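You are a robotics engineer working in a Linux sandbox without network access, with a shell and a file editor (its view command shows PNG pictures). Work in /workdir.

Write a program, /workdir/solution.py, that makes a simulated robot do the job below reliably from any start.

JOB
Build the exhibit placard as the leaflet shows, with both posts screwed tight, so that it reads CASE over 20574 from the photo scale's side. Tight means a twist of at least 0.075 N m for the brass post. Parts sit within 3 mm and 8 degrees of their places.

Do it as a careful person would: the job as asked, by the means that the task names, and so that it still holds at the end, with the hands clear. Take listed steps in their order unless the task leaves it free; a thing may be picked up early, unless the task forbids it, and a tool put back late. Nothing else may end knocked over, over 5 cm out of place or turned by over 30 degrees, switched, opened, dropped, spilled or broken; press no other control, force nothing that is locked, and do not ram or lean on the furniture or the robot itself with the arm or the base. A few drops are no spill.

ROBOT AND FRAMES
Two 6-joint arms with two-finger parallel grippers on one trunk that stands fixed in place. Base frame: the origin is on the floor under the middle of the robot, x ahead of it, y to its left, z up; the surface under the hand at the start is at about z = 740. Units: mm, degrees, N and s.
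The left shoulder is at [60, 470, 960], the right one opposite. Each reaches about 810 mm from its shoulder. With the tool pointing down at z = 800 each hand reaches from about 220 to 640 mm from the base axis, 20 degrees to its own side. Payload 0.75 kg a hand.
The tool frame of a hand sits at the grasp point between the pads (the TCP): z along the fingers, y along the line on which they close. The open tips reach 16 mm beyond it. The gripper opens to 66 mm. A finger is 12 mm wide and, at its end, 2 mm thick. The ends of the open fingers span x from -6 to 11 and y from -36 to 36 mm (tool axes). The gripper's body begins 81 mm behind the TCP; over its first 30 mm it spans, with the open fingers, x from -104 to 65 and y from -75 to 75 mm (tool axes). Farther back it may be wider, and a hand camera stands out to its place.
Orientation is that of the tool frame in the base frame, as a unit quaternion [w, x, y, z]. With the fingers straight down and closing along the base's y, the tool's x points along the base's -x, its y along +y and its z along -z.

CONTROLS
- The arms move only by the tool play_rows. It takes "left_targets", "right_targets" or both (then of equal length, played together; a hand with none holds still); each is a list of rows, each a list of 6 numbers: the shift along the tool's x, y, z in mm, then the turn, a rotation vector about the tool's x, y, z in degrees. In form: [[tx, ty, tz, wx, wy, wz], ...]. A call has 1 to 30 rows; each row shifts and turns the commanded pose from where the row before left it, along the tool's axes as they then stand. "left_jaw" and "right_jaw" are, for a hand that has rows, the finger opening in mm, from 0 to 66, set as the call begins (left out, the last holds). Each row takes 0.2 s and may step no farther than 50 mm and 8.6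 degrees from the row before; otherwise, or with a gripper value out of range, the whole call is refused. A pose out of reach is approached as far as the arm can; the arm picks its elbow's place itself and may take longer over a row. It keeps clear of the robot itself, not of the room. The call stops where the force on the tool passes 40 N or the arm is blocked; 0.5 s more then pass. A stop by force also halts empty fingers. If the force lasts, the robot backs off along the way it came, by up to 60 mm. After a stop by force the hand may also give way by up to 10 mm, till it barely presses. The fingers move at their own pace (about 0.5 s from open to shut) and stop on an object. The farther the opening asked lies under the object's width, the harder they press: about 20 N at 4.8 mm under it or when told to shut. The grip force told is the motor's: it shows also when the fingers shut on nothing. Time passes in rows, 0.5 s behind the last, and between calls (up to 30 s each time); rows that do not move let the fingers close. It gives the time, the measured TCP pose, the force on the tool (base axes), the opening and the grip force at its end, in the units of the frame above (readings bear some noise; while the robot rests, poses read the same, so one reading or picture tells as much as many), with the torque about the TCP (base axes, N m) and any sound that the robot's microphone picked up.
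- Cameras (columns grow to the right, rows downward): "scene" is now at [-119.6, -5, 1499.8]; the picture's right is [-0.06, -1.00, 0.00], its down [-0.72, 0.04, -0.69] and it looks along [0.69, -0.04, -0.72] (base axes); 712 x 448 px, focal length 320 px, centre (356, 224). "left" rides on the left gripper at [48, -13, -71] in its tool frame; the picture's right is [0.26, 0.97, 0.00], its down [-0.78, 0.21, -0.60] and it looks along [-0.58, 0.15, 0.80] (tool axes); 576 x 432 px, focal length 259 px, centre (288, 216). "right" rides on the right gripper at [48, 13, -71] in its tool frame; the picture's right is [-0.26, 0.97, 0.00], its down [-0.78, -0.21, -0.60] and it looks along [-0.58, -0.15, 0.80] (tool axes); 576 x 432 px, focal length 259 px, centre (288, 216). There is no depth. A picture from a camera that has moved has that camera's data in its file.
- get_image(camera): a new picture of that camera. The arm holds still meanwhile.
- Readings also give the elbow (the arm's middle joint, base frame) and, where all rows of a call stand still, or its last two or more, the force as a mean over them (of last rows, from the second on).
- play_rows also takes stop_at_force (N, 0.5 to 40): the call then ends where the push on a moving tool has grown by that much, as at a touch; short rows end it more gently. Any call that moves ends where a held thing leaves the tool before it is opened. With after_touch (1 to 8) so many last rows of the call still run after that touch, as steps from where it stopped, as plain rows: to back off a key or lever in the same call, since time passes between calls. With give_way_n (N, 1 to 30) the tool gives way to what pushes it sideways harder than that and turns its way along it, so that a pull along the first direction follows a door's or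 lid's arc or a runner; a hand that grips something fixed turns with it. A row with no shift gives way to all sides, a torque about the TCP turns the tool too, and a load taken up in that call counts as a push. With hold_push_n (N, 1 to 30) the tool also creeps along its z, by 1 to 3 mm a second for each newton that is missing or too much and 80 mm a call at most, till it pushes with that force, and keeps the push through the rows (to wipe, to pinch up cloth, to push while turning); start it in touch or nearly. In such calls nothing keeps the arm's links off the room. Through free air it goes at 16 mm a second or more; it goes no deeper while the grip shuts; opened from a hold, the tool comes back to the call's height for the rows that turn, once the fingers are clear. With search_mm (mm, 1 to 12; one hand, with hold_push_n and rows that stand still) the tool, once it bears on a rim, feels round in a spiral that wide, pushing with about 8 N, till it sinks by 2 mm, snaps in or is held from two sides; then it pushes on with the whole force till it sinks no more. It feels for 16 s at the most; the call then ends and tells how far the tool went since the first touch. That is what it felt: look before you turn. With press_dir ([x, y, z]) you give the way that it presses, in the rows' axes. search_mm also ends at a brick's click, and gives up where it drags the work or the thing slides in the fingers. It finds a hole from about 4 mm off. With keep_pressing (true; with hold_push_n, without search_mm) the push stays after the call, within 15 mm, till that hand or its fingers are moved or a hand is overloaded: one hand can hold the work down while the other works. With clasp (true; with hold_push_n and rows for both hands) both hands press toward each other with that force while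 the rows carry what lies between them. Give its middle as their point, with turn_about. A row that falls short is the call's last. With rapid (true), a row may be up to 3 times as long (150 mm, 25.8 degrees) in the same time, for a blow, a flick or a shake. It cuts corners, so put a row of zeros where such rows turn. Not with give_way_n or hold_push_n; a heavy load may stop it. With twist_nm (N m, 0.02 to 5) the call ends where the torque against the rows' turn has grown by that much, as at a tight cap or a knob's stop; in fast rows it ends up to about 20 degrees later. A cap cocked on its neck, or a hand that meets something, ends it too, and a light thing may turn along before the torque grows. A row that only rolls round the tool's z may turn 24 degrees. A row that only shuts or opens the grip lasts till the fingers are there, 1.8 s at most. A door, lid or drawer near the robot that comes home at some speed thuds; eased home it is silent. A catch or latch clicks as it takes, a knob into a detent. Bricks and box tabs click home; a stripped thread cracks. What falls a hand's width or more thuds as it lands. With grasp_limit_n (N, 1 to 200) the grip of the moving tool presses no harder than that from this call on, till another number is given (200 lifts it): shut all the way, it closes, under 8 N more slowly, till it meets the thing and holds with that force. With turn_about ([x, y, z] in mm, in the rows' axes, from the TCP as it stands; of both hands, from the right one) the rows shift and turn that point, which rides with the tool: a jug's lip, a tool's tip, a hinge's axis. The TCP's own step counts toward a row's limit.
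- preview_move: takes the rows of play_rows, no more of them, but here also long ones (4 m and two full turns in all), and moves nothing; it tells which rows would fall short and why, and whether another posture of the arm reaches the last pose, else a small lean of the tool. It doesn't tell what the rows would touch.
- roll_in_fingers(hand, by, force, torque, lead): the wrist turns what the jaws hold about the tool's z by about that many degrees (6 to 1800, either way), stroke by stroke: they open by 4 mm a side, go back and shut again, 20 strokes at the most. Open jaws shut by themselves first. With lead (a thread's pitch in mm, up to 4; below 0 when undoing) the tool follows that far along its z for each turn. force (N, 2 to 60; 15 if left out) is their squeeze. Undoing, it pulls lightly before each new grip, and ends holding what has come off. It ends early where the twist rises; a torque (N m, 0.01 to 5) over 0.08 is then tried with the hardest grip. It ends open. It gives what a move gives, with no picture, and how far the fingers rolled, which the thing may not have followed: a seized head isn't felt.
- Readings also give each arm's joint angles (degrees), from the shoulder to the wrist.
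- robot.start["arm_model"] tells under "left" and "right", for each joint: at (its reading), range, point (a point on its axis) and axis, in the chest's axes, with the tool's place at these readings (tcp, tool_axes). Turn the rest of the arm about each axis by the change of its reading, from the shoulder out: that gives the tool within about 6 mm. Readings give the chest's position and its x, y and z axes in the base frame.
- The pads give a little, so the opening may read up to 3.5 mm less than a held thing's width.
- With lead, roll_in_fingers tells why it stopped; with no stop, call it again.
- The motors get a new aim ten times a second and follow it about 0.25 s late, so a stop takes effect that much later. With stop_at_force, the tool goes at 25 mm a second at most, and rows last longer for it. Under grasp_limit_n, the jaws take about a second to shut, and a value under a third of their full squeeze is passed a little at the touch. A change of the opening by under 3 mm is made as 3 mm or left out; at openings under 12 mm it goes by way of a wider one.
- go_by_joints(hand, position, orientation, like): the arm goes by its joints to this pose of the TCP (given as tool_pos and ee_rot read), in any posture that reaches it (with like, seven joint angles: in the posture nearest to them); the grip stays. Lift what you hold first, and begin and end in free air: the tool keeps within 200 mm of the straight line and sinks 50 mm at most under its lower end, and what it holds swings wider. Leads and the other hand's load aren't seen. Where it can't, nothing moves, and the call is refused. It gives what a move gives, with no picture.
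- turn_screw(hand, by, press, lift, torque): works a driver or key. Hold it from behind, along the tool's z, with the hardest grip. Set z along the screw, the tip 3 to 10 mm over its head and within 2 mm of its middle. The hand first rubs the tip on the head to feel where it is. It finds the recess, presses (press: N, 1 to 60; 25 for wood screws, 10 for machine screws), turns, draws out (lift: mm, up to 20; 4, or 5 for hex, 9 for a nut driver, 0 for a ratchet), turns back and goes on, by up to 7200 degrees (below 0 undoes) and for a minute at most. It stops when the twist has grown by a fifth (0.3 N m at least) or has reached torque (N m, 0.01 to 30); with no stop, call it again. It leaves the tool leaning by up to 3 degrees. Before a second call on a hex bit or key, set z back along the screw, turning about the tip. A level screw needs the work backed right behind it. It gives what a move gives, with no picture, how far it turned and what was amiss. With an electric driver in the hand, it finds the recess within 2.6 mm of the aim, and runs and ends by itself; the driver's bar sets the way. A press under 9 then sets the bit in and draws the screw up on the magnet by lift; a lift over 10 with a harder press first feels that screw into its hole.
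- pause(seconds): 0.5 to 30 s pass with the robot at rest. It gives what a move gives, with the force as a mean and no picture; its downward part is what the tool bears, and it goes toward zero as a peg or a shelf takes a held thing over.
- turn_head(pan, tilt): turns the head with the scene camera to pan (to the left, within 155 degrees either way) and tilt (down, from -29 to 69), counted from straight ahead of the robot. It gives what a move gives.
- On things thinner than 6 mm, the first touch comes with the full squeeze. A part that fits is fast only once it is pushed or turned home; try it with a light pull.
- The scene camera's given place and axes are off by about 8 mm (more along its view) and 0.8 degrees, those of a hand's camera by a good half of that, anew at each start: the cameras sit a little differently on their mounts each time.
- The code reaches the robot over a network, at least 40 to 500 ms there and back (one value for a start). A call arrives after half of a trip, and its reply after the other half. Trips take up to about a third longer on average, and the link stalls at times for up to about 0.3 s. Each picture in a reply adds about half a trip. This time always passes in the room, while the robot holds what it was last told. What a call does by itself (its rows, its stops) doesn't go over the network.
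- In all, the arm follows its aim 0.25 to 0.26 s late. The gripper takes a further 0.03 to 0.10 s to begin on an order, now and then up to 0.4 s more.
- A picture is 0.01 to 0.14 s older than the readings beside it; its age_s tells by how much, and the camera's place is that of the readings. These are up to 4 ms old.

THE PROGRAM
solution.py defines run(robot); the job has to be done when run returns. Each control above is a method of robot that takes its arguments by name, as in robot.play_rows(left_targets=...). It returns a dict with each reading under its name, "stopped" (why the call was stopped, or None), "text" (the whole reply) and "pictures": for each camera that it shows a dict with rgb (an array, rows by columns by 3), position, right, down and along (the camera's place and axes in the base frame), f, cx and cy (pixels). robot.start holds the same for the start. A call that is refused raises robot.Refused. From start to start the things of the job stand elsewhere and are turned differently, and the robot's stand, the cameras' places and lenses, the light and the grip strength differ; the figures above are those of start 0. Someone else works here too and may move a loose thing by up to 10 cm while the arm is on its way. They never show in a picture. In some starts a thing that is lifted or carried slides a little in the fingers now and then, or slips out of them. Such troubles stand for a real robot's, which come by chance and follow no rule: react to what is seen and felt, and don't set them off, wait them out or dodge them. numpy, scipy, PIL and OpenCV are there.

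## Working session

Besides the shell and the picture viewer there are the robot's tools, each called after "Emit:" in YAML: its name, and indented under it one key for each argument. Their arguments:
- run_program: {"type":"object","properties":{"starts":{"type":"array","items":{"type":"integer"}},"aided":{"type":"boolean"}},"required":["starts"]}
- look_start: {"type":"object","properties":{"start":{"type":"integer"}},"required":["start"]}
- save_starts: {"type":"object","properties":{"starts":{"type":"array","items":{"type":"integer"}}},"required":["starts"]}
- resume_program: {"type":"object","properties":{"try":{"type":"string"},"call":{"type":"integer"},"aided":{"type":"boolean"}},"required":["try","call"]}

Start 0 reads:
clock: 0.0
left_tool_pos: [453.3, 393.8, 979.7]
left_ee_rot: [-0.011, 0.002, 1.0, 0.002]
left_force: [-0.2, 0.5, -0.5]
left_ft_torque: [0.02, -0.01, 0.0]
left_finger_gap: 66.1
left_grasp_force: 0.1
left_joint angles: [11.0, 10.3, 0.0, 92.3, 0.0, 78.8, 10.8]
left_elbow: [170.1, 449.0, 1244.9]
right_tool_pos: [343.9, -76.6, 1011.9]
right_ee_rot: [-0.007, -0.004, 1.0, -0.009]
right_force: [-0.4, -1.0, 0.9]
right_ft_torque: [-0.01, 0.02, 0.0]
right_finger_gap: 66.1
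right_grasp_force: 0.0
right_joint angles: [54.2, 27.1, 0.0, 60.7, 0.1, 93.5, 53.6]
right_elbow: [171.2, -315.9, 1200.0]
chest position: [-0.1, 0.2, 960.2]
chest axes: [[1.0, 0.0, 0.0], [0.0, 1.0, 0.0], [0.0, 0.0, 1.0]]
head pan, tilt: [-3.3, 46.2]
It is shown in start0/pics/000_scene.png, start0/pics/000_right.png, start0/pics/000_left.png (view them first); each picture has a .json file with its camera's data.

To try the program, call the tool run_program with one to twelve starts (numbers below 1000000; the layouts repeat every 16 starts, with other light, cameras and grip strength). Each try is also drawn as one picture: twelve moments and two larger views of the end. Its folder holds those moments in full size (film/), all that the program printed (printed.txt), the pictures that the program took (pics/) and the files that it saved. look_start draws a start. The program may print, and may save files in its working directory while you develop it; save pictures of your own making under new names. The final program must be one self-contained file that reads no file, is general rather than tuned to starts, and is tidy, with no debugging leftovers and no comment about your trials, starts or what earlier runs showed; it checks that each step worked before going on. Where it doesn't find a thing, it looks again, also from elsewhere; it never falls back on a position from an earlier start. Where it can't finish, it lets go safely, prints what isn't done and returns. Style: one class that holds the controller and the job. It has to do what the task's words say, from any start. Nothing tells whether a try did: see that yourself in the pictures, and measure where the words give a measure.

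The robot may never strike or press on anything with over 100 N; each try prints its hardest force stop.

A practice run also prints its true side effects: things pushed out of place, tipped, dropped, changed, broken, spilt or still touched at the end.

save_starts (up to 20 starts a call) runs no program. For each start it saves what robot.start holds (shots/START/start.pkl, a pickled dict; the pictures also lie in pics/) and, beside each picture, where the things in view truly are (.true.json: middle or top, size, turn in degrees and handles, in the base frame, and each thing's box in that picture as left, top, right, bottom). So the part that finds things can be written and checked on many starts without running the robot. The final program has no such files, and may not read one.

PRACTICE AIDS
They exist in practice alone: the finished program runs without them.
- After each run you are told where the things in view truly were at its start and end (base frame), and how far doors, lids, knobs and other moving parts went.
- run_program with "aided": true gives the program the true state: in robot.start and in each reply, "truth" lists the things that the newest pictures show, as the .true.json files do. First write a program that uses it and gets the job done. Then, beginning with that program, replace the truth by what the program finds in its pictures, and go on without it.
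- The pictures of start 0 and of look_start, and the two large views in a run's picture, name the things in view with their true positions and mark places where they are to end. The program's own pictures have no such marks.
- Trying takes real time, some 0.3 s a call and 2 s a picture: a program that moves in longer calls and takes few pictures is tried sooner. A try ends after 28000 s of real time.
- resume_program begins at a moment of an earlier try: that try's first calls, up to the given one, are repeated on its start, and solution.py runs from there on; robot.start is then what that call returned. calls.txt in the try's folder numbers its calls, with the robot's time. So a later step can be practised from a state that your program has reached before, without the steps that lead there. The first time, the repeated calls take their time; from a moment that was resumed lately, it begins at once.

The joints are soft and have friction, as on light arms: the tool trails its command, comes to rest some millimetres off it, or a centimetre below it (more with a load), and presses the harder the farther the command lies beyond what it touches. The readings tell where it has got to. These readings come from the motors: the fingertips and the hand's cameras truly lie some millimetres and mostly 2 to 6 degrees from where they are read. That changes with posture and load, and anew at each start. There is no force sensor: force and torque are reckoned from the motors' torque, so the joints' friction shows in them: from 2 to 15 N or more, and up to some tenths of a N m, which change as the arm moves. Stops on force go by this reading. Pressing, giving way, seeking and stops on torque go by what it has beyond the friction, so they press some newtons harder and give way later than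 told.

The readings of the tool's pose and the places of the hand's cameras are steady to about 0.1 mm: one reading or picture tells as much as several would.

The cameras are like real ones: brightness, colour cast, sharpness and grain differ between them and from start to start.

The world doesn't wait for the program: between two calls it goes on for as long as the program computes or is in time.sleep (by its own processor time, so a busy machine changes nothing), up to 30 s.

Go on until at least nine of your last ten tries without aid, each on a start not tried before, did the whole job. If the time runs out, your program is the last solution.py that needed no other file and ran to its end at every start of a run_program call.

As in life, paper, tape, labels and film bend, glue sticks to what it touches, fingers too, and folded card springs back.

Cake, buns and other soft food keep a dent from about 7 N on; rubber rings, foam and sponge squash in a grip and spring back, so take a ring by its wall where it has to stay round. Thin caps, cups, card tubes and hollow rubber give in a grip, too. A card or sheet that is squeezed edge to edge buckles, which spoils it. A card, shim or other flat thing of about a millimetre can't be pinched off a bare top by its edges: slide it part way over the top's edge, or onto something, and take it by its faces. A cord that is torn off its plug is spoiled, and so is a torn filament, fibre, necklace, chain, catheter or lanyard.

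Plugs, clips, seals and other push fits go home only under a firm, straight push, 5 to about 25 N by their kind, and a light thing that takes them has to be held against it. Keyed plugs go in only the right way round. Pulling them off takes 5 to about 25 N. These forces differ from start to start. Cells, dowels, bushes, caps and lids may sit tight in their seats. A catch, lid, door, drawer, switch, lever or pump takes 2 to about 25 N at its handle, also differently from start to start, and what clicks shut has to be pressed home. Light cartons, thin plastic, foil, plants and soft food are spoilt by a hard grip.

```bash
cd /workdir; ls -laR . | head -50; cat start0/pics/*.json; nproc; python3 -c "import cv2, numpy, scipy; print(cv2.__version__, numpy.__version__, scipy.__version__)"
```

```text
.:
total 16
drwxr-xr-x  4 agent agent 4096 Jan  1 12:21 .
drwxr-xr-x 22 root  root  4096 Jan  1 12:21 ..
drwxr-xr-x  2 agent agent 4096 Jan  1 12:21 pics
drwxr-xr-x  3 agent agent 4096 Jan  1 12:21 start0

./pics:
total 8
drwxr-xr-x 2 agent agent 4096 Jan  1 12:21 .
drwxr-xr-x 4 agent agent 4096 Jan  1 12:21 ..

./start0:
total 12
drwxr-xr-x 3 agent agent 4096 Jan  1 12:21 .
drwxr-xr-x 4 agent agent 4096 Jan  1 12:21 ..
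drwxr-xr-x 2 agent agent 4096 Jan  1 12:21 pics

./start0/pics:
total 1112
drwxr-xr-x 2 agent agent   4096 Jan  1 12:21 .
drwxr-xr-x 3 agent agent   4096 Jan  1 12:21 ..
-rw-r--r-- 1 agent agent    193 Jan  1  1970 000_left.json
-rw-r--r-- 1 agent agent 347282 Jan  1  1970 000_left.png
-rw-r--r-- 1 agent agent    197 Jan  1  1970 000_right.json
-rw-r--r-- 1 agent agent 354689 Jan  1  1970 000_right.png
-rw-r--r-- 1 agent agent    197 Jan  1  1970 000_scene.json
-rw-r--r-- 1 agent agent 412221 Jan  1  1970 000_scene.png
{"position": [406.6, 380.0, 1051.5], "right": [-0.2535, 0.9673, 0.011], "down": [0.79, 0.2005, 0.5794], "along": [0.5582, 0.1555, -0.8149], "f": 259.4, "cx": 288.0, "cy": 216.0, "age_s": 0.023}{"position": [296.1, -61.7, 1083.5], "right": [0.2474, 0.9688, -0.019], "down": [0.7862, -0.1893, 0.5882], "along": [0.5663, -0.1604, -0.8085], "f": 259.4, "cx": 288.0, "cy": 216.0, "age_s": 0.041}{"position": [-119.6, -5.0, 1499.8], "right": [-0.0581, -0.9983, 0.0], "down": [-0.7209, 0.0419, -0.6918], "along": [0.6906, -0.0402, -0.7221], "f": 320.1, "cx": 356.0, "cy": 224.0, "age_s": 0.023}2
4.12.0 2.3.5 1.16.1
```

View /workdir/start0/pics/000_scene.png

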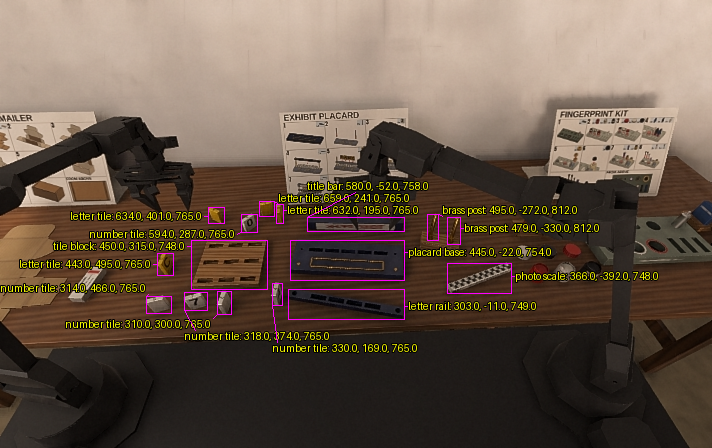

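View /workdir/start0/pics/000_right.png

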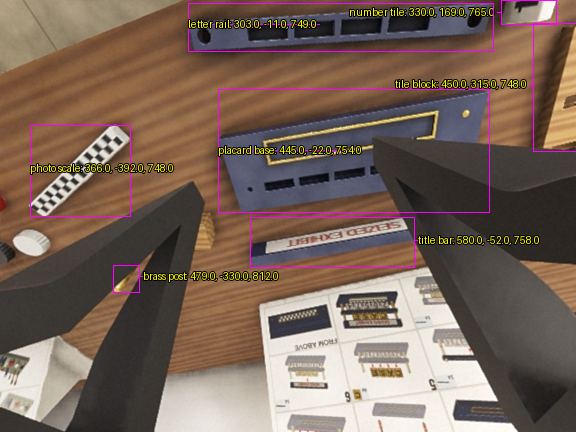

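View /workdir/start0/pics/000_left.png

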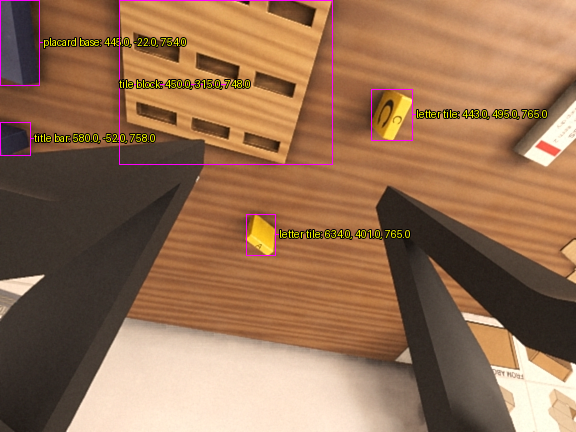

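Emit:
save_starts:
  starts: [0,1,2,3,4,5,6,7,8,9,10,11,12,13,14,15]

```text
shots/0: start.pkl, pics/000_scene.true.json, pics/000_right.true.json, pics/000_left.true.json
shots/1: start.pkl, pics/000_scene.true.json, pics/000_right.true.json, pics/000_left.true.json
shots/2: start.pkl, pics/000_scene.true.json, pics/000_right.true.json, pics/000_left.true.json
shots/3: start.pkl, pics/000_scene.true.json, pics/000_right.true.json, pics/000_left.true.json
shots/4: start.pkl, pics/000_scene.true.json, pics/000_right.true.json, pics/000_left.true.json
shots/5: start.pkl, pics/000_scene.true.json, pics/000_right.true.json, pics/000_left.true.json
shots/6: start.pkl, pics/000_scene.true.json, pics/000_right.true.json, pics/000_left.true.json
shots/7: start.pkl, pics/000_scene.true.json, pics/000_right.true.json, pics/000_left.true.json
shots/8: start.pkl, pics/000_scene.true.json, pics/000_right.true.json, pics/000_left.true.json
shots/9: start.pkl, pics/000_scene.true.json, pics/000_right.true.json, pics/000_left.true.json
shots/10: start.pkl, pics/000_scene.true.json, pics/000_right.true.json, pics/000_left.true.json
shots/11: start.pkl, pics/000_scene.true.json, pics/000_right.true.json, pics/000_left.true.json
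shots/12: start.pkl, pics/000_scene.true.json, pics/000_right.true.json, pics/000_left.true.json
shots/13: start.pkl, pics/000_scene.true.json, pics/000_right.true.json, pics/000_left.true.json
shots/14: start.pkl, pics/000_scene.true.json, pics/000_right.true.json, pics/000_left.true.json
shots/15: start.pkl, pics/000_scene.true.json, pics/000_right.true.json, pics/000_left.true.json
```

Emit:
look_start:
  start: 1

```text
clock: 0.0
left_tool_pos: [346.1, 234.8, 1055.8]
left_ee_rot: [-0.008, 0.001, 1.0, 0.007]
left_force: [-0.8, 0.5, 0.9]
left_ft_torque: [0.0, 0.04, 0.02]
left_finger_gap: 65.9
left_grasp_force: 0.0
left_joint angles: [39.4, 2.9, 0.0, 87.3, 0.0, 91.0, 39.2]
left_elbow: [118.1, 423.0, 1256.9]
right_tool_pos: [349.8, -27.2, 954.4]
right_ee_rot: [-0.006, -0.003, 1.0, -0.01]
right_force: [1.4, -0.3, 0.2]
right_ft_torque: [0.01, -0.05, 0.0]
right_finger_gap: 65.9
right_grasp_force: 0.1
right_joint angles: [56.8, 38.7, 0.0, 51.9, 0.0, 90.8, 56.3]
right_elbow: [187.9, -274.1, 1157.0]
chest position: [0.1, 0.1, 959.9]
chest axes: [[1.0, 0.0, 0.0], [0.0, 1.0, 0.0], [0.0, 0.0, 1.0]]
head pan, tilt: [9.6, 45.2]
pictures: runs/002_start1/pics/000_scene.png, runs/002_start1/pics/000_right.png, runs/002_start1/pics/000_left.png
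```

```bash
cd /workdir; cat shots/0/pics/000_scene.true.json; echo; python3 -c "
import pickle
d=pickle.load(open('shots/0/start.pkl','rb'))
for k,v in d.items():
    if k=='pictures':
        for c,p in v.items(): print(c,{a:(b if a!='rgb' else b.shape) for a,b in p.items()})
    else: print(k,':',v)
"
```

```text
{"time_s": 0.0, "things": [{"name": "placard base", "centre": [445.0, -22.0, 754.0], "size": [320.0, 110.0, 29.0], "yaw": -96.0, "tilt": 0, "foot_top_z": [740.0, 769.0], "box": [290, 240, 404, 280]}, {"name": "number tile", "centre": [310.0, 300.0, 765.0], "size": [40.0, 12.0, 50.0], "yaw": 176.0, "tilt": 0, "foot_top_z": [740.0, 790.0], "box": [217, 291, 231, 314]}, {"name": "number tile", "centre": [594.0, 287.0, 765.0], "size": [40.0, 12.0, 50.0], "yaw": -42.0, "tilt": 0, "foot_top_z": [740.0, 790.0], "box": [241, 214, 257, 232]}, {"name": "number tile", "centre": [314.0, 466.0, 765.0], "size": [40.0, 12.0, 50.0], "yaw": 105.0, "tilt": 0, "foot_top_z": [740.0, 790.0], "box": [146, 296, 171, 313]}, {"name": "number tile", "centre": [318.0, 374.0, 765.0], "size": [40.0, 12.0, 50.0], "yaw": -73.0, "tilt": 0, "foot_top_z": [740.0, 790.0], "box": [184, 292, 207, 310]}, {"name": "number tile", "centre": [330.0, 169.0, 765.0], "size": [40.0, 12.0, 50.0], "yaw": -6.0, "tilt": 0, "foot_top_z": [740.0, 790.0], "box": [272, 283, 282, 305]}, {"name": "letter tile", "centre": [443.0, 495.0, 765.0], "size": [40.0, 12.0, 50.0], "yaw": 0.0, "tilt": 0, "foot_top_z": [740.0, 790.0], "box": [157, 253, 173, 275]}, {"name": "letter tile", "centre": [634.0, 401.0, 765.0], "size": [40.0, 12.0, 50.0], "yaw": 60.0, "tilt": 0, "foot_top_z": [740.0, 790.0], "box": [208, 207, 224, 223]}, {"name": "letter tile", "centre": [659.0, 241.0, 765.0], "size": [40.0, 12.0, 50.0], "yaw": 106.0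, "tilt": 0, "foot_top_z": [740.0, 790.0], "box": [259, 201, 274, 216]}, {"name": "letter tile", "centre": [632.0, 195.0, 765.0], "size": [40.0, 12.0, 50.0], "yaw": -178.0, "tilt": 0, "foot_top_z": [740.0, 790.0], "box": [276, 204, 283, 223]}, {"name": "letter rail", "centre": [303.0, -11.0, 749.0], "size": [304.0, 24.0, 18.0], "yaw": -103.0, "tilt": 0, "foot_top_z": [740.0, 758.0], "box": [288, 289, 404, 319]}, {"name": "title bar", "centre": [580.0, -52.0, 758.0], "size": [304.0, 22.0, 36.0], "yaw": -94.0, "tilt": 0, "foot_top_z": [740.0, 776.0], "box": [307, 217, 404, 231]}, {"name": "photo scale", "centre": [366.0, -392.0, 748.0], "size": [200.0, 24.0, 16.0], "yaw": 109.0, "tilt": 0, "foot_top_z": [740.0, 756.0], "box": [447, 263, 511, 293]}, {"name": "brass post", "centre": [495.0, -272.0, 812.0], "size": [16.0, 16.0, 132.0], "yaw": -105.0, "tilt": 2, "foot_top_z": [746.0, 878.0], "box": [427, 214, 438, 240]}, {"name": "brass post", "centre": [479.0, -330.0, 812.0], "size": [16.0, 16.0, 132.0], "yaw": -105.0, "tilt": 2, "foot_top_z": [746.0, 878.0], "box": [447, 217, 460, 244]}, {"name": "tile block", "centre": [450.0, 315.0, 748.0], "size": [180.0, 160.0, 16.0], "yaw": -90.0, "tilt": 0, "foot_top_z": [740.0, 756.0], "box": [191, 240, 267, 289]}]}
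stopped : None
text : clock: 0.0
left_tool_pos: [453.3, 393.8, 979.7]
left_ee_rot: [-0.011, 0.002, 1.0, 0.002]
left_force: [-0.2, 0.5, -0.5]
left_ft_torque: [0.02, -0.01, 0.0]
left_finger_gap: 66.1
left_grasp_force: 0.1
left_joint angles: [11.0, 10.3, 0.0, 92.3, 0.0, 78.8, 10.8]
left_elbow: [170.1, 449.0, 1244.9]
right_tool_pos: [343.9, -76.6, 1011.9]
right_ee_rot: [-0.007, -0.004, 1.0, -0.009]
right_force: [-0.4, -1.0, 0.9]
right_ft_torque: [-0.01, 0.02, 0.0]
right_finger_gap: 66.1
right_grasp_force: 0.0
right_joint angles: [54.2, 27.1, 0.0, 60.7, 0.1, 93.5, 53.6]
right_elbow: [171.2, -315.9, 1200.0]
chest position: [-0.1, 0.2, 960.2]
chest axes: [[1.0, 0.0, 0.0], [0.0, 1.0, 0.0], [0.0, 0.0, 1.0]]
head pan, tilt: [-3.3, 46.2]
clock : 0.0
left_tool_pos : [453.3, 393.8, 979.7]
left_ee_rot : [-0.011, 0.002, 1.0, 0.002]
left_force : [-0.2, 0.5, -0.5]
left_ft_torque : [0.02, -0.01, 0.0]
left_finger_gap : 66.1
left_grasp_force : 0.1
left_joint angles : [11.0, 10.3, 0.0, 92.3, 0.0, 78.8, 10.8]
left_elbow : [170.1, 449.0, 1244.9]
right_tool_pos : [343.9, -76.6, 1011.9]
right_ee_rot : [-0.007, -0.004, 1.0, -0.009]
right_force : [-0.4, -1.0, 0.9]
right_ft_torque : [-0.01, 0.02, 0.0]
right_finger_gap : 66.1
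right_grasp_force : 0.0
right_joint angles : [54.2, 27.1, 0.0, 60.7, 0.1, 93.5, 53.6]
right_elbow : [171.2, -315.9, 1200.0]
chest position : [-0.1, 0.2, 960.2]
chest axes : [[1.0, 0.0, 0.0], [0.0, 1.0, 0.0], [0.0, 0.0, 1.0]]
head pan, tilt : [-3.3, 46.2]
scene {'position': array([-119.6,   -5. , 1499.8]), 'right': array([-0.0581, -0.9983,  0.    ]), 'down': array([-0.7209,  0.0419, -0.6918]), 'along': array([ 0.6906, -0.0402, -0.7221]), 'f': 320.1, 'cx': 356.0, 'cy': 224.0, 'age_s': 0.023, 'rgb': (448, 712, 3)}
right {'position': array([ 296.1,  -61.7, 1083.5]), 'right': array([ 0.2474,  0.9688, -0.019 ]), 'down': array([ 0.7862, -0.1893,  0.5882]), 'along': array([ 0.5663, -0.1604, -0.8085]), 'f': 259.4, 'cx': 288.0, 'cy': 216.0, 'age_s': 0.041, 'rgb': (432, 576, 3)}
left {'position': array([ 406.6,  380. , 1051.5]), 'right': array([-0.2535,  0.9673,  0.011 ]), 'down': array([0.79  , 0.2005, 0.5794]), 'along': array([ 0.5582,  0.1555, -0.8149]), 'f': 259.4, 'cx': 288.0, 'cy': 216.0, 'age_s': 0.023, 'rgb': (432, 576, 3)}
arm_model : {'left': {'at': [10.99, 10.28, 0.0, 92.28, 0.04, 78.78, 10.78], 'range': [[-175.0, 175.0], [-104.0, 70.0], [0.0, 0.0], [2.0, 178.0], [-175.0, 175.0], [-105.0, 126.0], [-175.0, 175.0]], 'point': [[60.0, 470.0, -48.0], [60.0, 470.0, 0.0], [60.0, 470.0, 0.0], [170.1, 448.6, 284.6], [361.7, 411.4, 241.1], [457.5, 392.8, 219.3], [455.1, 393.2, 114.6]], 'axis': [[0.0, 0.0, -1.0], [0.1907, 0.9817, 0.0], [0.0, 0.0, 0.0], [0.1907, 0.9817, 0.0], [-0.9581, 0.1861, 0.2175], [0.1905, 0.9817, -0.0006], [0.0231, -0.0039, 0.9997]], 'slides': [False, False, False, False, False, False, False], 'tcp': [453.0, 393.6, 19.6], 'tool_axes': [[-0.9997, 0.0028, 0.0223], [0.0029, 1.0, 0.0038], [-0.0223, 0.0039, -0.9997]]}, 'right': {'at': [54.15, 27.09, 0.0, 60.66, 0.09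, 93.51, 53.64], 'range': [[-175.0, 175.0], [-104.0, 70.0], [0.0, 0.0], [2.0, 178.0], [-175.0, 175.0], [-105.0, 126.0], [-175.0, 175.0]], 'point': [[60.0, -470.0, -48.0], [60.0, -470.0, 0.0], [60.0, -470.0, 0.0], [171.1, -316.3, 240.0], [288.1, -154.3, 247.8], [346.6, -73.3, 251.7], [345.1, -75.1, 147.0]], 'axis': [[0.0, 0.0, 1.0], [-0.8106, 0.5856, 0.0], [0.0, 0.0, 0.0], [-0.8106, 0.5856, 0.0], [0.5852, 0.8099, 0.0392], [-0.8106, 0.5856, 0.0015], [-0.0142, -0.0171, -0.9998]], 'slides': [False, False, False, False, False, False, False], 'tcp': [343.9, -76.7, 52.0], 'tool_axes': [[-0.9999, -0.0081, 0.0135], [-0.0083, 0.9998, -0.0169], [-0.0134, -0.0171, -0.9998]]}}
```

View /workdir/runs/002_start1/pics/000_scene.png

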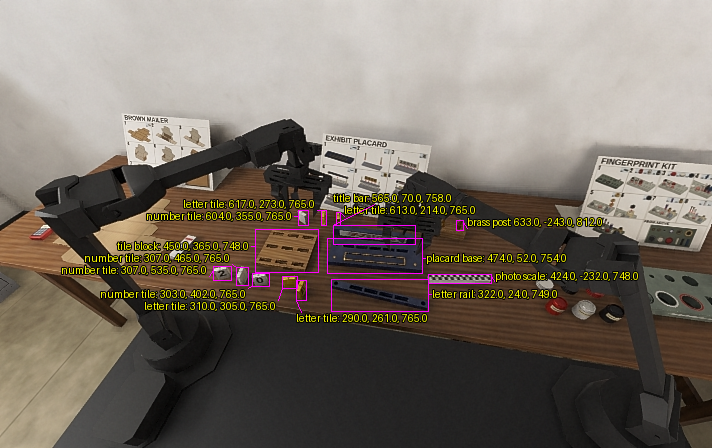

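```bash
cd /workdir; python3 -c "
import json,pickle
for s in range(16):
    seen={}
    for c in ['scene','left','right']:
        for t in json.load(open(f'shots/{s}/pics/000_{c}.true.json'))['things']:
            seen[(t['name'],tuple(t['centre']))]=t
    d=pickle.load(open(f'shots/{s}/start.pkl','rb'))
    print('START',s,d['left_tool_pos'],d['right_tool_pos'],d['head pan, tilt'],d['pictures']['scene']['position'],d['chest position'],d['pictures']['scene']['f'],d['pictures']['left']['f'],d['pictures']['right']['f'])
    print('  '+'; '.join(f\"{t['name'].replace(' tile','')[:9]} {[int(x) for x in t['centre']]} {int(t['yaw'])}\"+(f\" tilt{t['tilt']}\" if t['tilt']>3 else '') for k,t in sorted(seen.items())))
"
```

```text
START 0 [453.3, 393.8, 979.7] [343.9, -76.6, 1011.9] [-3.3, 46.2] [-119.6   -5.  1499.8] [-0.1, 0.2, 960.2] 320.1 259.4 259.4
  brass pos [479, -330, 812] -105; brass pos [495, -272, 812] -105; letter ra [303, -11, 749] -103; letter [443, 495, 765] 0; letter [632, 195, 765] -178; letter [634, 401, 765] 60; letter [659, 241, 765] 106; number [310, 300, 765] 176; number [314, 466, 765] 105; number [318, 374, 765] -73; number [330, 169, 765] -6; number [594, 287, 765] -42; photo sca [366, -392, 748] 109; placard b [445, -22, 754] -96; tile bloc [450, 315, 748] -90; title bar [580, -52, 758] -94
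START 1 [346.1, 234.8, 1055.8] [349.8, -27.2, 954.4] [9.6, 45.2] [-119.6   14.8 1501.4] [0.1, 0.1, 959.9] 267.9 259.4 259.4
  brass pos [633, -243, 812] -92; brass pos [634, -183, 812] -92; letter ra [322, 24, 749] -95; letter [290, 261, 765] -5; letter [310, 305, 765] 106; letter [613, 214, 765] 16; letter [617, 273, 765] 8; number [303, 402, 765] -69; number [307, 465, 765] -175; number [307, 535, 765] -62; number [604, 355, 765] 58; number [632, 13, 765] -100; photo sca [424, -232, 748] -81; placard b [474, 52, 754] -87; tile bloc [450, 365, 748] -90; title bar [565, 70, 758] -90
START 2 [307.1, 176.1, 1060.5] [277.6, -76.5, 1050.8] [-4.4, 59.6] [-134.7   -5.5 1481.1] [-0.2, -0.0, 960.1] 312.2 259.4 259.4
  brass pos [484, -211, 812] -76; brass pos [498, -269, 812] -76; letter ra [350, 91, 749] -88; letter [289, 380, 765] 108; letter [293, 253, 765] 137; letter [573, 283, 765] 133; letter [638, 213, 765] -166; number [276, 171, 765] 44; number [495, 511, 765] -161; number [594, 108, 765] -163; number [601, 478, 765] -16; number [606, 24, 765] -68; photo sca [329, -257, 748] -59; placard b [445, 65, 754] -91; tile bloc [450, 365, 748] -90; title bar [574, -262, 758] -96
START 3 [339.5, 96.0, 994.0] [351.0, -227.4, 1060.8] [-3.8, 49.1] [-122.5   -5.5 1495.5] [0.1, 0.1, 960.2] 302.2 259.4 259.4
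  brass pos [602, -285, 812] -64; brass pos [628, -339, 812] -64; letter ra [310, -50, 749] -104; letter [318, 333, 765] -24; letter [534, -103, 765] 107; letter [579, 211, 765] 158; letter [589, 288, 765] 141; number [305, 178, 765] -119; number [397, 407, 765] -119; number [633, 85, 765] 160; number [636, -131, 765] -71; number [671, 202, 765] 141; photo sca [462, -386, 748] 109; placard b [439, -28, 754] -89; tile bloc [450, 265, 748] -90; title bar [581, -40, 758] 89
START 4 [347.6, 231.7, 983.5] [282.4, -57.0, 1041.7] [12.7, 41.8] [-117.6   20.2 1506.7] [0.2, -0.1, 960.0] 292.4 259.4 259.4
  brass pos [468, -231, 812] -84; brass pos [474, -290, 812] -84; letter ra [337, 47, 749] -89; letter [306, 376, 765] -66; letter [320, 317, 765] -134; letter [499, 531, 765] 13; letter [705, 329, 765] -62; number [387, 80, 765] 60; number [419, 145, 765] -34; number [429, 195, 765] -47; number [560, 281, 765] -160; number [566, 374, 765] -155; photo sca [317, -236, 748] -73; placard b [527, 56, 754] -92; tile bloc [450, 365, 748] -90; title bar [631, 130, 758] -90
START 5 [309.0, 173.6, 1073.9] [342.4, -83.4, 1002.4] [-2.1, 56.0] [-130.1   -2.8 1485.7] [0.1, -0.0, 960.0] 323.1 259.4 259.4
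  brass pos [587, -166, 812] -74; brass pos [604, -224, 812] -74; letter ra [340, 70, 749] -90; letter [330, 334, 765] 60; letter [374, 163, 765] -89; letter [409, 522, 765] 164; letter [735, 340, 765] 66; number [284, 183, 765] 143; number [339, 449, 765] 61; number [490, 530, 765] 154; number [589, 293, 765] -53; number [644, 331, 765] 100; photo sca [314, -245, 748] -96; placard b [454, 48, 754] -90; post bloc [597, -196, 758] -74; title bar [569, 62, 758] -100
START 6 [380.8, 230.5, 1021.5] [282.1, -60.7, 1048.6] [6.4, 53.6] [-127.7    8.9 1488.9] [-0.1, -0.1, 959.9] 337.6 259.4 259.4
  brass pos [406, -330, 812] -77; brass pos [420, -389, 812] -77; letter ra [299, -38, 749] -95; letter [287, 228, 765] -134; letter [303, 413, 765] 69; letter [339, 152, 765] 4; letter [691, 320, 765] 90; number [292, 286, 765] 103; number [316, 337, 765] 150; number [371, 414, 765] -9; number [433, 407, 765] 63; number [613, 378, 765] -18; photo sca [280, -351, 748] 98; placard b [443, -56, 754] -84; tile bloc [450, 265, 748] -90; title bar [606, -189, 758] 103
START 7 [365.6, 272.4, 1077.6] [282.8, -56.7, 1058.6] [2.6, 63.2] [-139.4    3.1 1476.7] [0.0, -0.1, 960.1] 266.2 259.4 259.4
  brass pos [445, -335, 812] -57; brass pos [478, -385, 812] -57; letter ra [292, -18, 749] -99; letter [297, 192, 765] 167; letter [499, 416, 765] 36; letter [572, 293, 765] -49; letter [628, 65, 765] 83; number [298, 254, 765] -172; number [300, 351, 765] -132; number [596, 232, 765] 149; number [618, 148, 765] 159; number [629, 370, 765] -73; photo sca [323, -325, 748] 120; placard b [448, -9, 754] -94; tile bloc [450, 265, 748] -90; title bar [559, -10, 758] -91
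START 8 [422.8, 311.7, 1048.8] [349.2, -33.9, 953.6] [-3.6, 52.7] [-126.4   -5.  1490.3] [-0.1, -0.1, 960.1] 300.4 259.4 259.4
  brass pos [492, -280, 812] -100; brass pos [502, -220, 812] -100; letter ra [290, -44, 749] -92; letter [497, 501, 765] 24; letter [580, 387, 765] -139; letter [613, 216, 765] -177; letter [671, 406, 765] 177; number [291, 268, 765] -101; number [318, 456, 765] 128; number [320, 330, 765] -92; number [563, 141, 765] -23; number [591, 332, 765] -155; photo sca [401, -314, 748] -84; placard b [418, 63, 754] -81; tile bloc [450, 365, 748] -90; title bar [613, -69, 758] -88
START 9 [420.9, 364.6, 979.6] [280.2, -68.4, 1078.7] [-0.9, 44.3] [-1.1760e+02 -1.3000e+00  1.5027e+03] [0.1, 0.1, 960.1] 277.4 259.4 259.4
  brass pos [569, -314, 812] -57; brass pos [601, -364, 812] -57; letter ra [307, -120, 749] -79; letter [300, 94, 765] 156; letter [315, 245, 765] 159; letter [318, 334, 765] -158; letter [443, 441, 765] -96; number [331, 163, 765] -158; number [388, 207, 772] -90; number [567, 179, 765] -15; number [587, 369, 765] -116; number [638, 302, 765] -43; photo sca [398, -326, 748] -83; placard b [459, -38, 754] -89; tile bloc [450, 265, 748] -90; title bar [615, -53, 758] 88
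START 10 [384.3, 313.3, 1031.8] [287.0, -29.0, 1042.4] [5.6, 44.7] [-118.4    8.8 1502.1] [0.1, -0.0, 960.0] 289.9 259.4 259.4
  brass pos [530, -144, 812] -86; brass pos [535, -204, 812] -86; letter ra [374, -3, 749] -92; letter [294, 243, 765] 153; letter [608, 79, 765] 81; letter [628, 234, 765] -21; letter [633, 327, 765] -98; number [305, 417, 765] -33; number [354, 235, 765] -158; number [577, 322, 765] -38; number [578, 441, 765] 105; number [638, 422, 765] 15; photo sca [400, -270, 748] -135; placard b [496, 85, 754] -88; tile bloc [450, 365, 748] -90; title bar [637, -137, 758] -86
START 11 [311.3, 170.0, 1070.6] [334.7, -110.1, 1024.1] [11.8, 49.2] [-124.2   17.4 1495.3] [0.3, -0.0, 960.1] 308.2 259.4 259.4
  brass pos [547, -232, 812] -78; brass pos [559, -291, 812] -78; letter ra [340, 20, 749] -90; letter [288, 171, 765] -134; letter [318, 287, 765] -73; letter [641, 142, 765] -120; letter [715, 279, 765] 124; number [329, 222, 765] 38; number [471, 498, 765] -39; number [575, 259, 765] 129; number [616, 69, 765] -38; number [690, 399, 765] -74; photo sca [417, -314, 748] 51; placard b [436, 19, 754] -92; post bloc [555, -262, 758] -78; title bar [556, 33, 758] 84
START 12 [393.7, 341.2, 1080.7] [281.5, -62.5, 1072.2] [2.1, 51.0] [-124.5    3.1 1492.6] [-0.0, 0.0, 960.0] 362.1 259.4 259.4
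  brass pos [453, -362, 812] -91; brass pos [454, -302, 812] -91; letter ra [341, -33, 749] -89; letter [274, 285, 765] -80; letter [327, 350, 765] -16; letter [449, 417, 765] -157; letter [530, 395, 765] -72; number [279, 98, 765] -164; number [327, 310, 765] 175; number [334, 225, 765] -41; number [432, 467, 765] -14; number [584, 238, 765] -61; photo sca [323, -327, 748] -65; placard b [438, -40, 754] -89; tile bloc [450, 265, 748] -90; title bar [559, -68, 758] -82
START 13 [448.3, 290.1, 991.1] [331.7, -119.9, 1024.8] [-2.1, 42.2] [-115.9   -3.3 1506. ] [-0.1, -0.1, 960.0] 286.0 259.4 259.4
  brass pos [549, -330, 812] -98; brass pos [557, -271, 812] -98; letter ra [340, -30, 749] -90; letter [285, 272, 765] -59; letter [286, 196, 765] 114; letter [639, 368, 765] 82; letter [645, 178, 765] -118; number [279, -41, 765] -93; number [331, 354, 765] -5; number [493, 415, 765] -131; number [587, 154, 765] -148; number [657, 250, 765] 18; photo sca [328, -306, 748] -126; placard b [432, -36, 754] -87; tile bloc [450, 265, 748] -90; title bar [585, -59, 758] -94
START 14 [313.5, 164.6, 1037.0] [326.4, -134.8, 1034.3] [-16.5, 62.0] [-140.6  -19.6 1478.1] [-0.0, -0.0, 959.9] 335.2 259.4 259.4
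  brass pos [477, -328, 812] -87; brass pos [480, -388, 812] -87; letter ra [261, -108, 749] -76; letter [244, 264, 765] 0; letter [395, 344, 765] -99; letter [510, 185, 765] -16; letter [573, 263, 765] -179; number [235, 223, 765] -163; number [476, 355, 765] -27; number [592, 212, 765] -111; number [605, 57, 765] -10; number [611, -94, 765] 104; photo sca [339, -406, 748] 89; placard b [429, -71, 754] -91; tile bloc [400, 215, 748] -90; title bar [521, -77, 758] -88
START 15 [368.4, 197.1, 1000.0] [285.8, -40.0, 1083.1] [13.0, 60.4] [-137.4   16.1 1480. ] [0.0, -0.0, 959.9] 269.0 259.4 259.4
  brass pos [515, -376, 812] -102; brass pos [527, -317, 812] -102; letter ra [339, -91, 749] -84; letter [263, 230, 765] 88; letter [376, 418, 765] 74; letter [571, 337, 765] -7; letter [683, 209, 765] -167; number [294, 157, 765] -121; number [330, 250, 765] -163; number [473, 359, 765] -118; number [512, 157, 772] -90; number [529, 93, 765] 23; photo sca [377, -442, 748] -3; placard b [459, -105, 754] -95; tile bloc [450, 215, 748] -90; title bar [582, -96, 758] 91
```

```bash
cd /workdir; mkdir -p v; python3 -c "
from PIL import Image
W=Image.new('RGB',(712*3,300*3))
for i,s in enumerate([0,2,3,4,5,6,7,8,9]):
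    im=Image.open(f'shots/{s}/pics/000_scene.png').crop((0,80,712,380))
    W.paste(im,((i%3)*712,(i//3)*300))
W.save('v/a.png')
"
```

```text
(no output)
```

View /workdir/v/a.png

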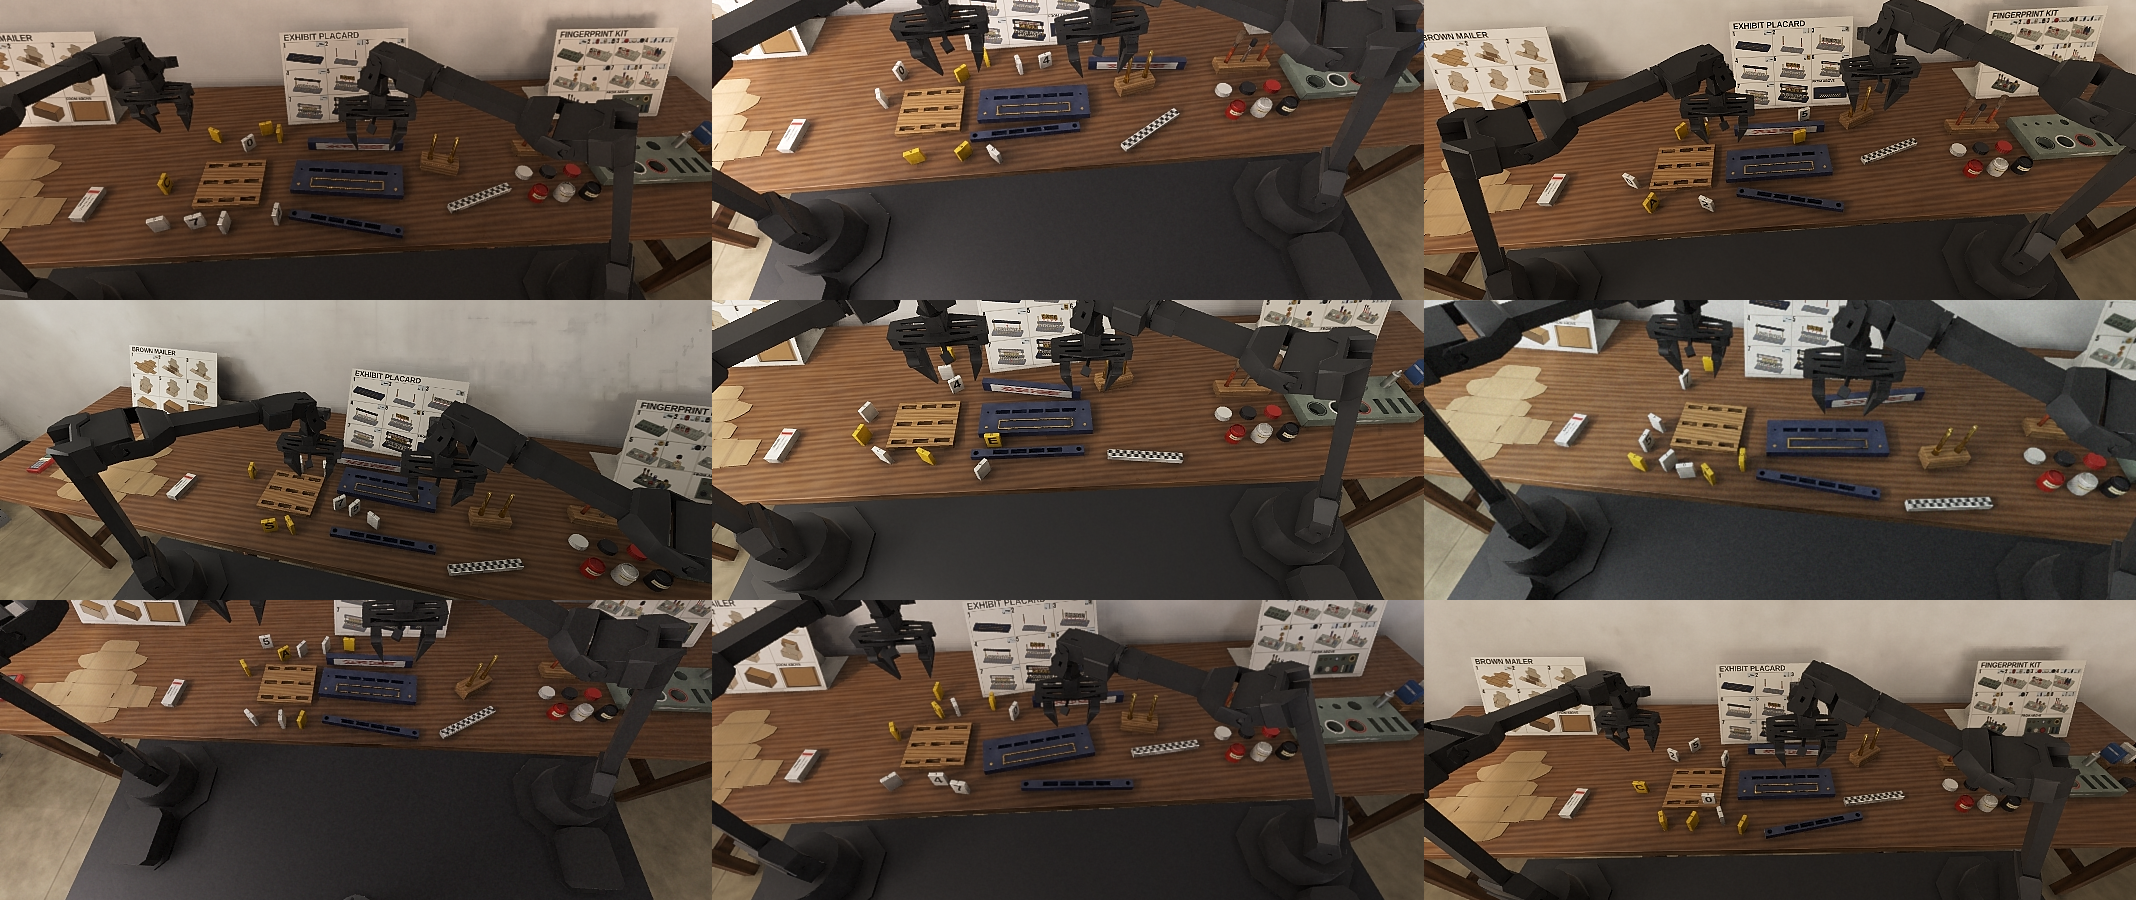

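```bash
cd /workdir; cat > solution.py <<'EOF'
import numpy as np, time
from scipy.spatial.transform import Rotation as Rot
def q2R(q): return Rot.from_quat([q[1],q[2],q[3],q[0]]).as_matrix()
def R2q(R):
    q=Rot.from_matrix(R).as_quat(); return [float(q[3]),float(q[0]),float(q[1]),float(q[2])]
DOWN=np.diag([-1.,1,-1])
def rz(a): return Rot.from_euler('z',a,degrees=True).as_matrix()
def ry(a): return Rot.from_euler('y',a,degrees=True).as_matrix()
def run(robot):
    print([a for a in dir(robot) if not a.startswith('__')])
    st={'r':robot.start}
    cmd={h:(np.array(robot.start[h+'_tool_pos']),q2R(robot.start[h+'_ee_rot'])) for h in ('left','right')}
    def move(h,p,R,jaw=None,**kw):
        p0,R0=cmd[h]; p=np.array(p,float)
        rv=Rot.from_matrix(R0.T@R).as_rotvec(degrees=True)
        n=int(max(1,np.ceil(np.linalg.norm(p-p0)/40),np.ceil(np.linalg.norm(rv)/8)))
        rows=[];Rc=R0
        for i in range(n):
            rows.append([float(x) for x in list(Rc.T@(p-p0)/n)+list(rv/n)])
            Rc=Rc@Rot.from_rotvec(rv/n,degrees=True).as_matrix()
        a={h+'_targets':rows}
        if jaw is not None: a[h+'_jaw']=jaw
        try:
            print('PREVIEW',robot.preview_move(**{h+'_targets':rows}))
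        except Exception as e: print('pv',e)
        r=robot.play_rows(**a,**kw)
        cmd[h]=(p,R)
        print('MOVE',h,p,np.round(R2q(R),3)); print(r['text']); print(list(r.keys()), list(r.get('pictures',{}).keys()))
        return r
    move('left',[400,450,1000],DOWN,jaw=0)
    move('right',[450,-150,1050],DOWN,jaw=0)
    move('right',[620,-60,1010],ry(-25)@DOWN)
    robot.get_image(camera='right')
    move('right',[660,-150,1000],ry(-30)@DOWN)
    robot.get_image(camera='right')
    move('right',[450,-150,1050],DOWN)
    move('right',[300,-450,1050],DOWN)
    r=robot.turn_head(pan=0,tilt=40)
    print(r['text'])
    r=robot.get_image(camera='scene')
    print(r['text'])
    move('left',[620,80,1010],ry(-25)@DOWN)
    robot.get_image(camera='left')
EOF
```

```text
(no output)
```

Emit:
run_program:
  starts: [0]
  aided: true

```text
start 0: the program ran to its end; ended at 14 s after 19 calls; force stops 0; side effects: none; picture: runs/003_start0/film.png
truly, at the start (base frame, mm): placard base middle [445.0, -22.0, 754.0], turned -96.0 degrees; number tile middle [310.0, 300.0, 765.0], turned 176.0 degrees; number tile middle [594.0, 287.0, 765.0], turned -42.0 degrees; number tile middle [314.0, 466.0, 765.0], turned 105.0 degrees; number tile middle [318.0, 374.0, 765.0], turned -73.0 degrees; number tile middle [330.0, 169.0, 765.0], turned -6.0 degrees; letter tile middle [443.0, 495.0, 765.0], turned 0.0 degrees; letter tile middle [634.0, 401.0, 765.0], turned 60.0 degrees; letter tile middle [659.0, 241.0, 765.0], turned 106.0 degrees; letter tile middle [632.0, 195.0, 765.0], turned -178.0 degrees; letter rail middle [303.0, -11.0, 749.0], turned -103.0 degrees; title bar middle [580.0, -52.0, 758.0], turned -94.0 degrees; photo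 scale middle [366.0, -392.0, 748.0], turned 109.0 degrees; brass post middle [495.0, -272.0, 812.0], turned -105.0 degrees; brass post middle [479.0, -330.0, 812.0], turned -105.0 degrees; tile block middle [450.0, 315.0, 748.0], turned -90.0 degrees
truly, at the end (base frame, mm): placard base middle [445.0, -22.0, 754.0], turned -96.0 degrees; number tile middle [310.0, 300.0, 765.0], turned 176.0 degrees; number tile middle [594.0, 287.0, 765.0], turned -42.0 degrees; number tile middle [314.0, 466.0, 765.0], turned 105.0 degrees; number tile middle [318.0, 374.0, 765.0], turned -73.0 degrees; number tile middle [330.0, 169.0, 765.0], turned -6.0 degrees; letter tile middle [443.0, 495.0, 765.0], turned 0.0 degrees; letter tile middle [634.0, 401.0, 765.0], turned 60.0 degrees; letter tile middle [659.0, 241.0, 765.0], turned 106.0 degrees; letter tile middle [632.0, 195.0, 765.0], turned -178.0 degrees; letter rail middle [303.0, -11.0, 749.0], turned -103.0 degrees; title bar middle [580.0, -52.0, 758.0], turned -94.0 degrees; photo scale middle [366.0, -392.0, 748.0], turned 109.0 degrees; brass post middle [495.0, -272.0, 812.0], turned -105.0 degrees; brass post middle [479.0, -330.0, 812.0], turned -105.0 degrees; leaflet middle [803.0, -31.0, 873.0], turned -88.0 degrees
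 [740.0, 790.0]}, {'name': 'letter tile', 'centre': [632.0, 195.0, 765.0], 'size': [40.0, 12.0, 50.0], 'yaw': -178.0, 'tilt': 0, 'foot_top_z': [740.0, 790.0]}, {'name': 'letter rail', 'centre': [303.0, -11.0, 749.0], 'size': [304.0, 24.0, 18.0], 'yaw': -103.0, 'tilt': 0, 'foot_top_z': [740.0, 758.0]}, {'name': 'title bar', 'centre': [580.0, -52.0, 758.0], 'size': [304.0, 22.0, 36.0], 'yaw': -94.0, 'tilt': 0, 'foot_top_z': [740.0, 776.0]}, {'name': 'photo scale', 'centre': [366.0, -392.0, 748.0], 'size': [200.0, 24.0, 16.0], 'yaw': 109.0, 'tilt': 0, 'foot_top_z': [740.0, 756.0]}, {'name': 'brass post', 'centre': [495.0, -272.0, 812.0], 'size': [16.0, 16.0, 132.0], 'yaw': -105.0, 'tilt': 2, 'foot_top_z': [746.0, 878.0]}, {'name': 'brass post', 'centre': [479.0, -330.0, 812.0], 'size': [16.0, 16.0, 132.0], 'yaw': -105.0, 'tilt': 2, 'foot_top_z': [746.0, 878.0]}, {'name': 'tile block', 'centre': [450.0, 315.0, 748.0], 'size': [180.0, 160.0, 16.0], 'yaw': -90.0, 'tilt': 0, 'foot_top_z': [740.0, 756.0]}], 'pictures': {}}
MOVE left [ 620.   80. 1010.] [0.216 0.    0.976 0.   ]
clock: 13.4
left_tool_pos: [580.4, 143.6, 1007.6]
left_ee_rot: [0.175, -0.002, 0.985, 0.003]
left_force: [-4.5, 2.7, -0.2]
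left_ft_torque: [-0.08, -0.02, 0.06]
left_finger_gap: 0.0
left_grasp_force: 14.0
left_joint angles: [36.0, 53.8, 0.0, 15.5, -12.1, 94.2, 33.6]
left_elbow: [284.0, 307.0, 1088.9]
left hand out of reach, approached as far as the arm can: row 10 (row 10: the arm is stretched; short by 37.0 mm and 2.0 degrees)
right_tool_pos: [235.7, -453.4, 1164.6]
right_ee_rot: [-0.154, -0.003, 0.988, 0.01]
right_force: [2.8, 1.5, 2.2]
right_ft_torque: [0.0, -0.06, -0.05]
right_finger_gap: 0.0
right_grasp_force: 16.0
right_joint angles: [3.1, -20.3, 0.0, 92.3, 2.5, 125.7, 3.8]
right_elbow: [12.1, -473.0, 1261.8]
left joints allow a turn about the tool's z of: [200.0, -140.0]
chest position: [-0.1, 0.2, 960.2]
chest axes: [[1.0, 0.0, 0.0], [0.0, 1.0, 0.0], [0.0, 0.0, 1.0]]
head pan, tilt: [-0.1, 40.1]
['stopped', 'text', 'clock', 'left_tool_pos', 'left_ee_rot', 'left_force', 'left_ft_torque', 'left_finger_gap', 'left_grasp_force', 'left_joint angles', 'left_elbow', 'left hand out of reach, approached as far as the arm can', 'right_tool_pos', 'right_ee_rot', 'right_force', 'right_ft_torque', 'right_finger_gap', 'right_grasp_force', 'right_joint angles', 'right_elbow', "left joints allow a turn about the tool's z of", 'chest position', 'chest axes', 'head pan, tilt', 'truth', 'pictures'] []
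```

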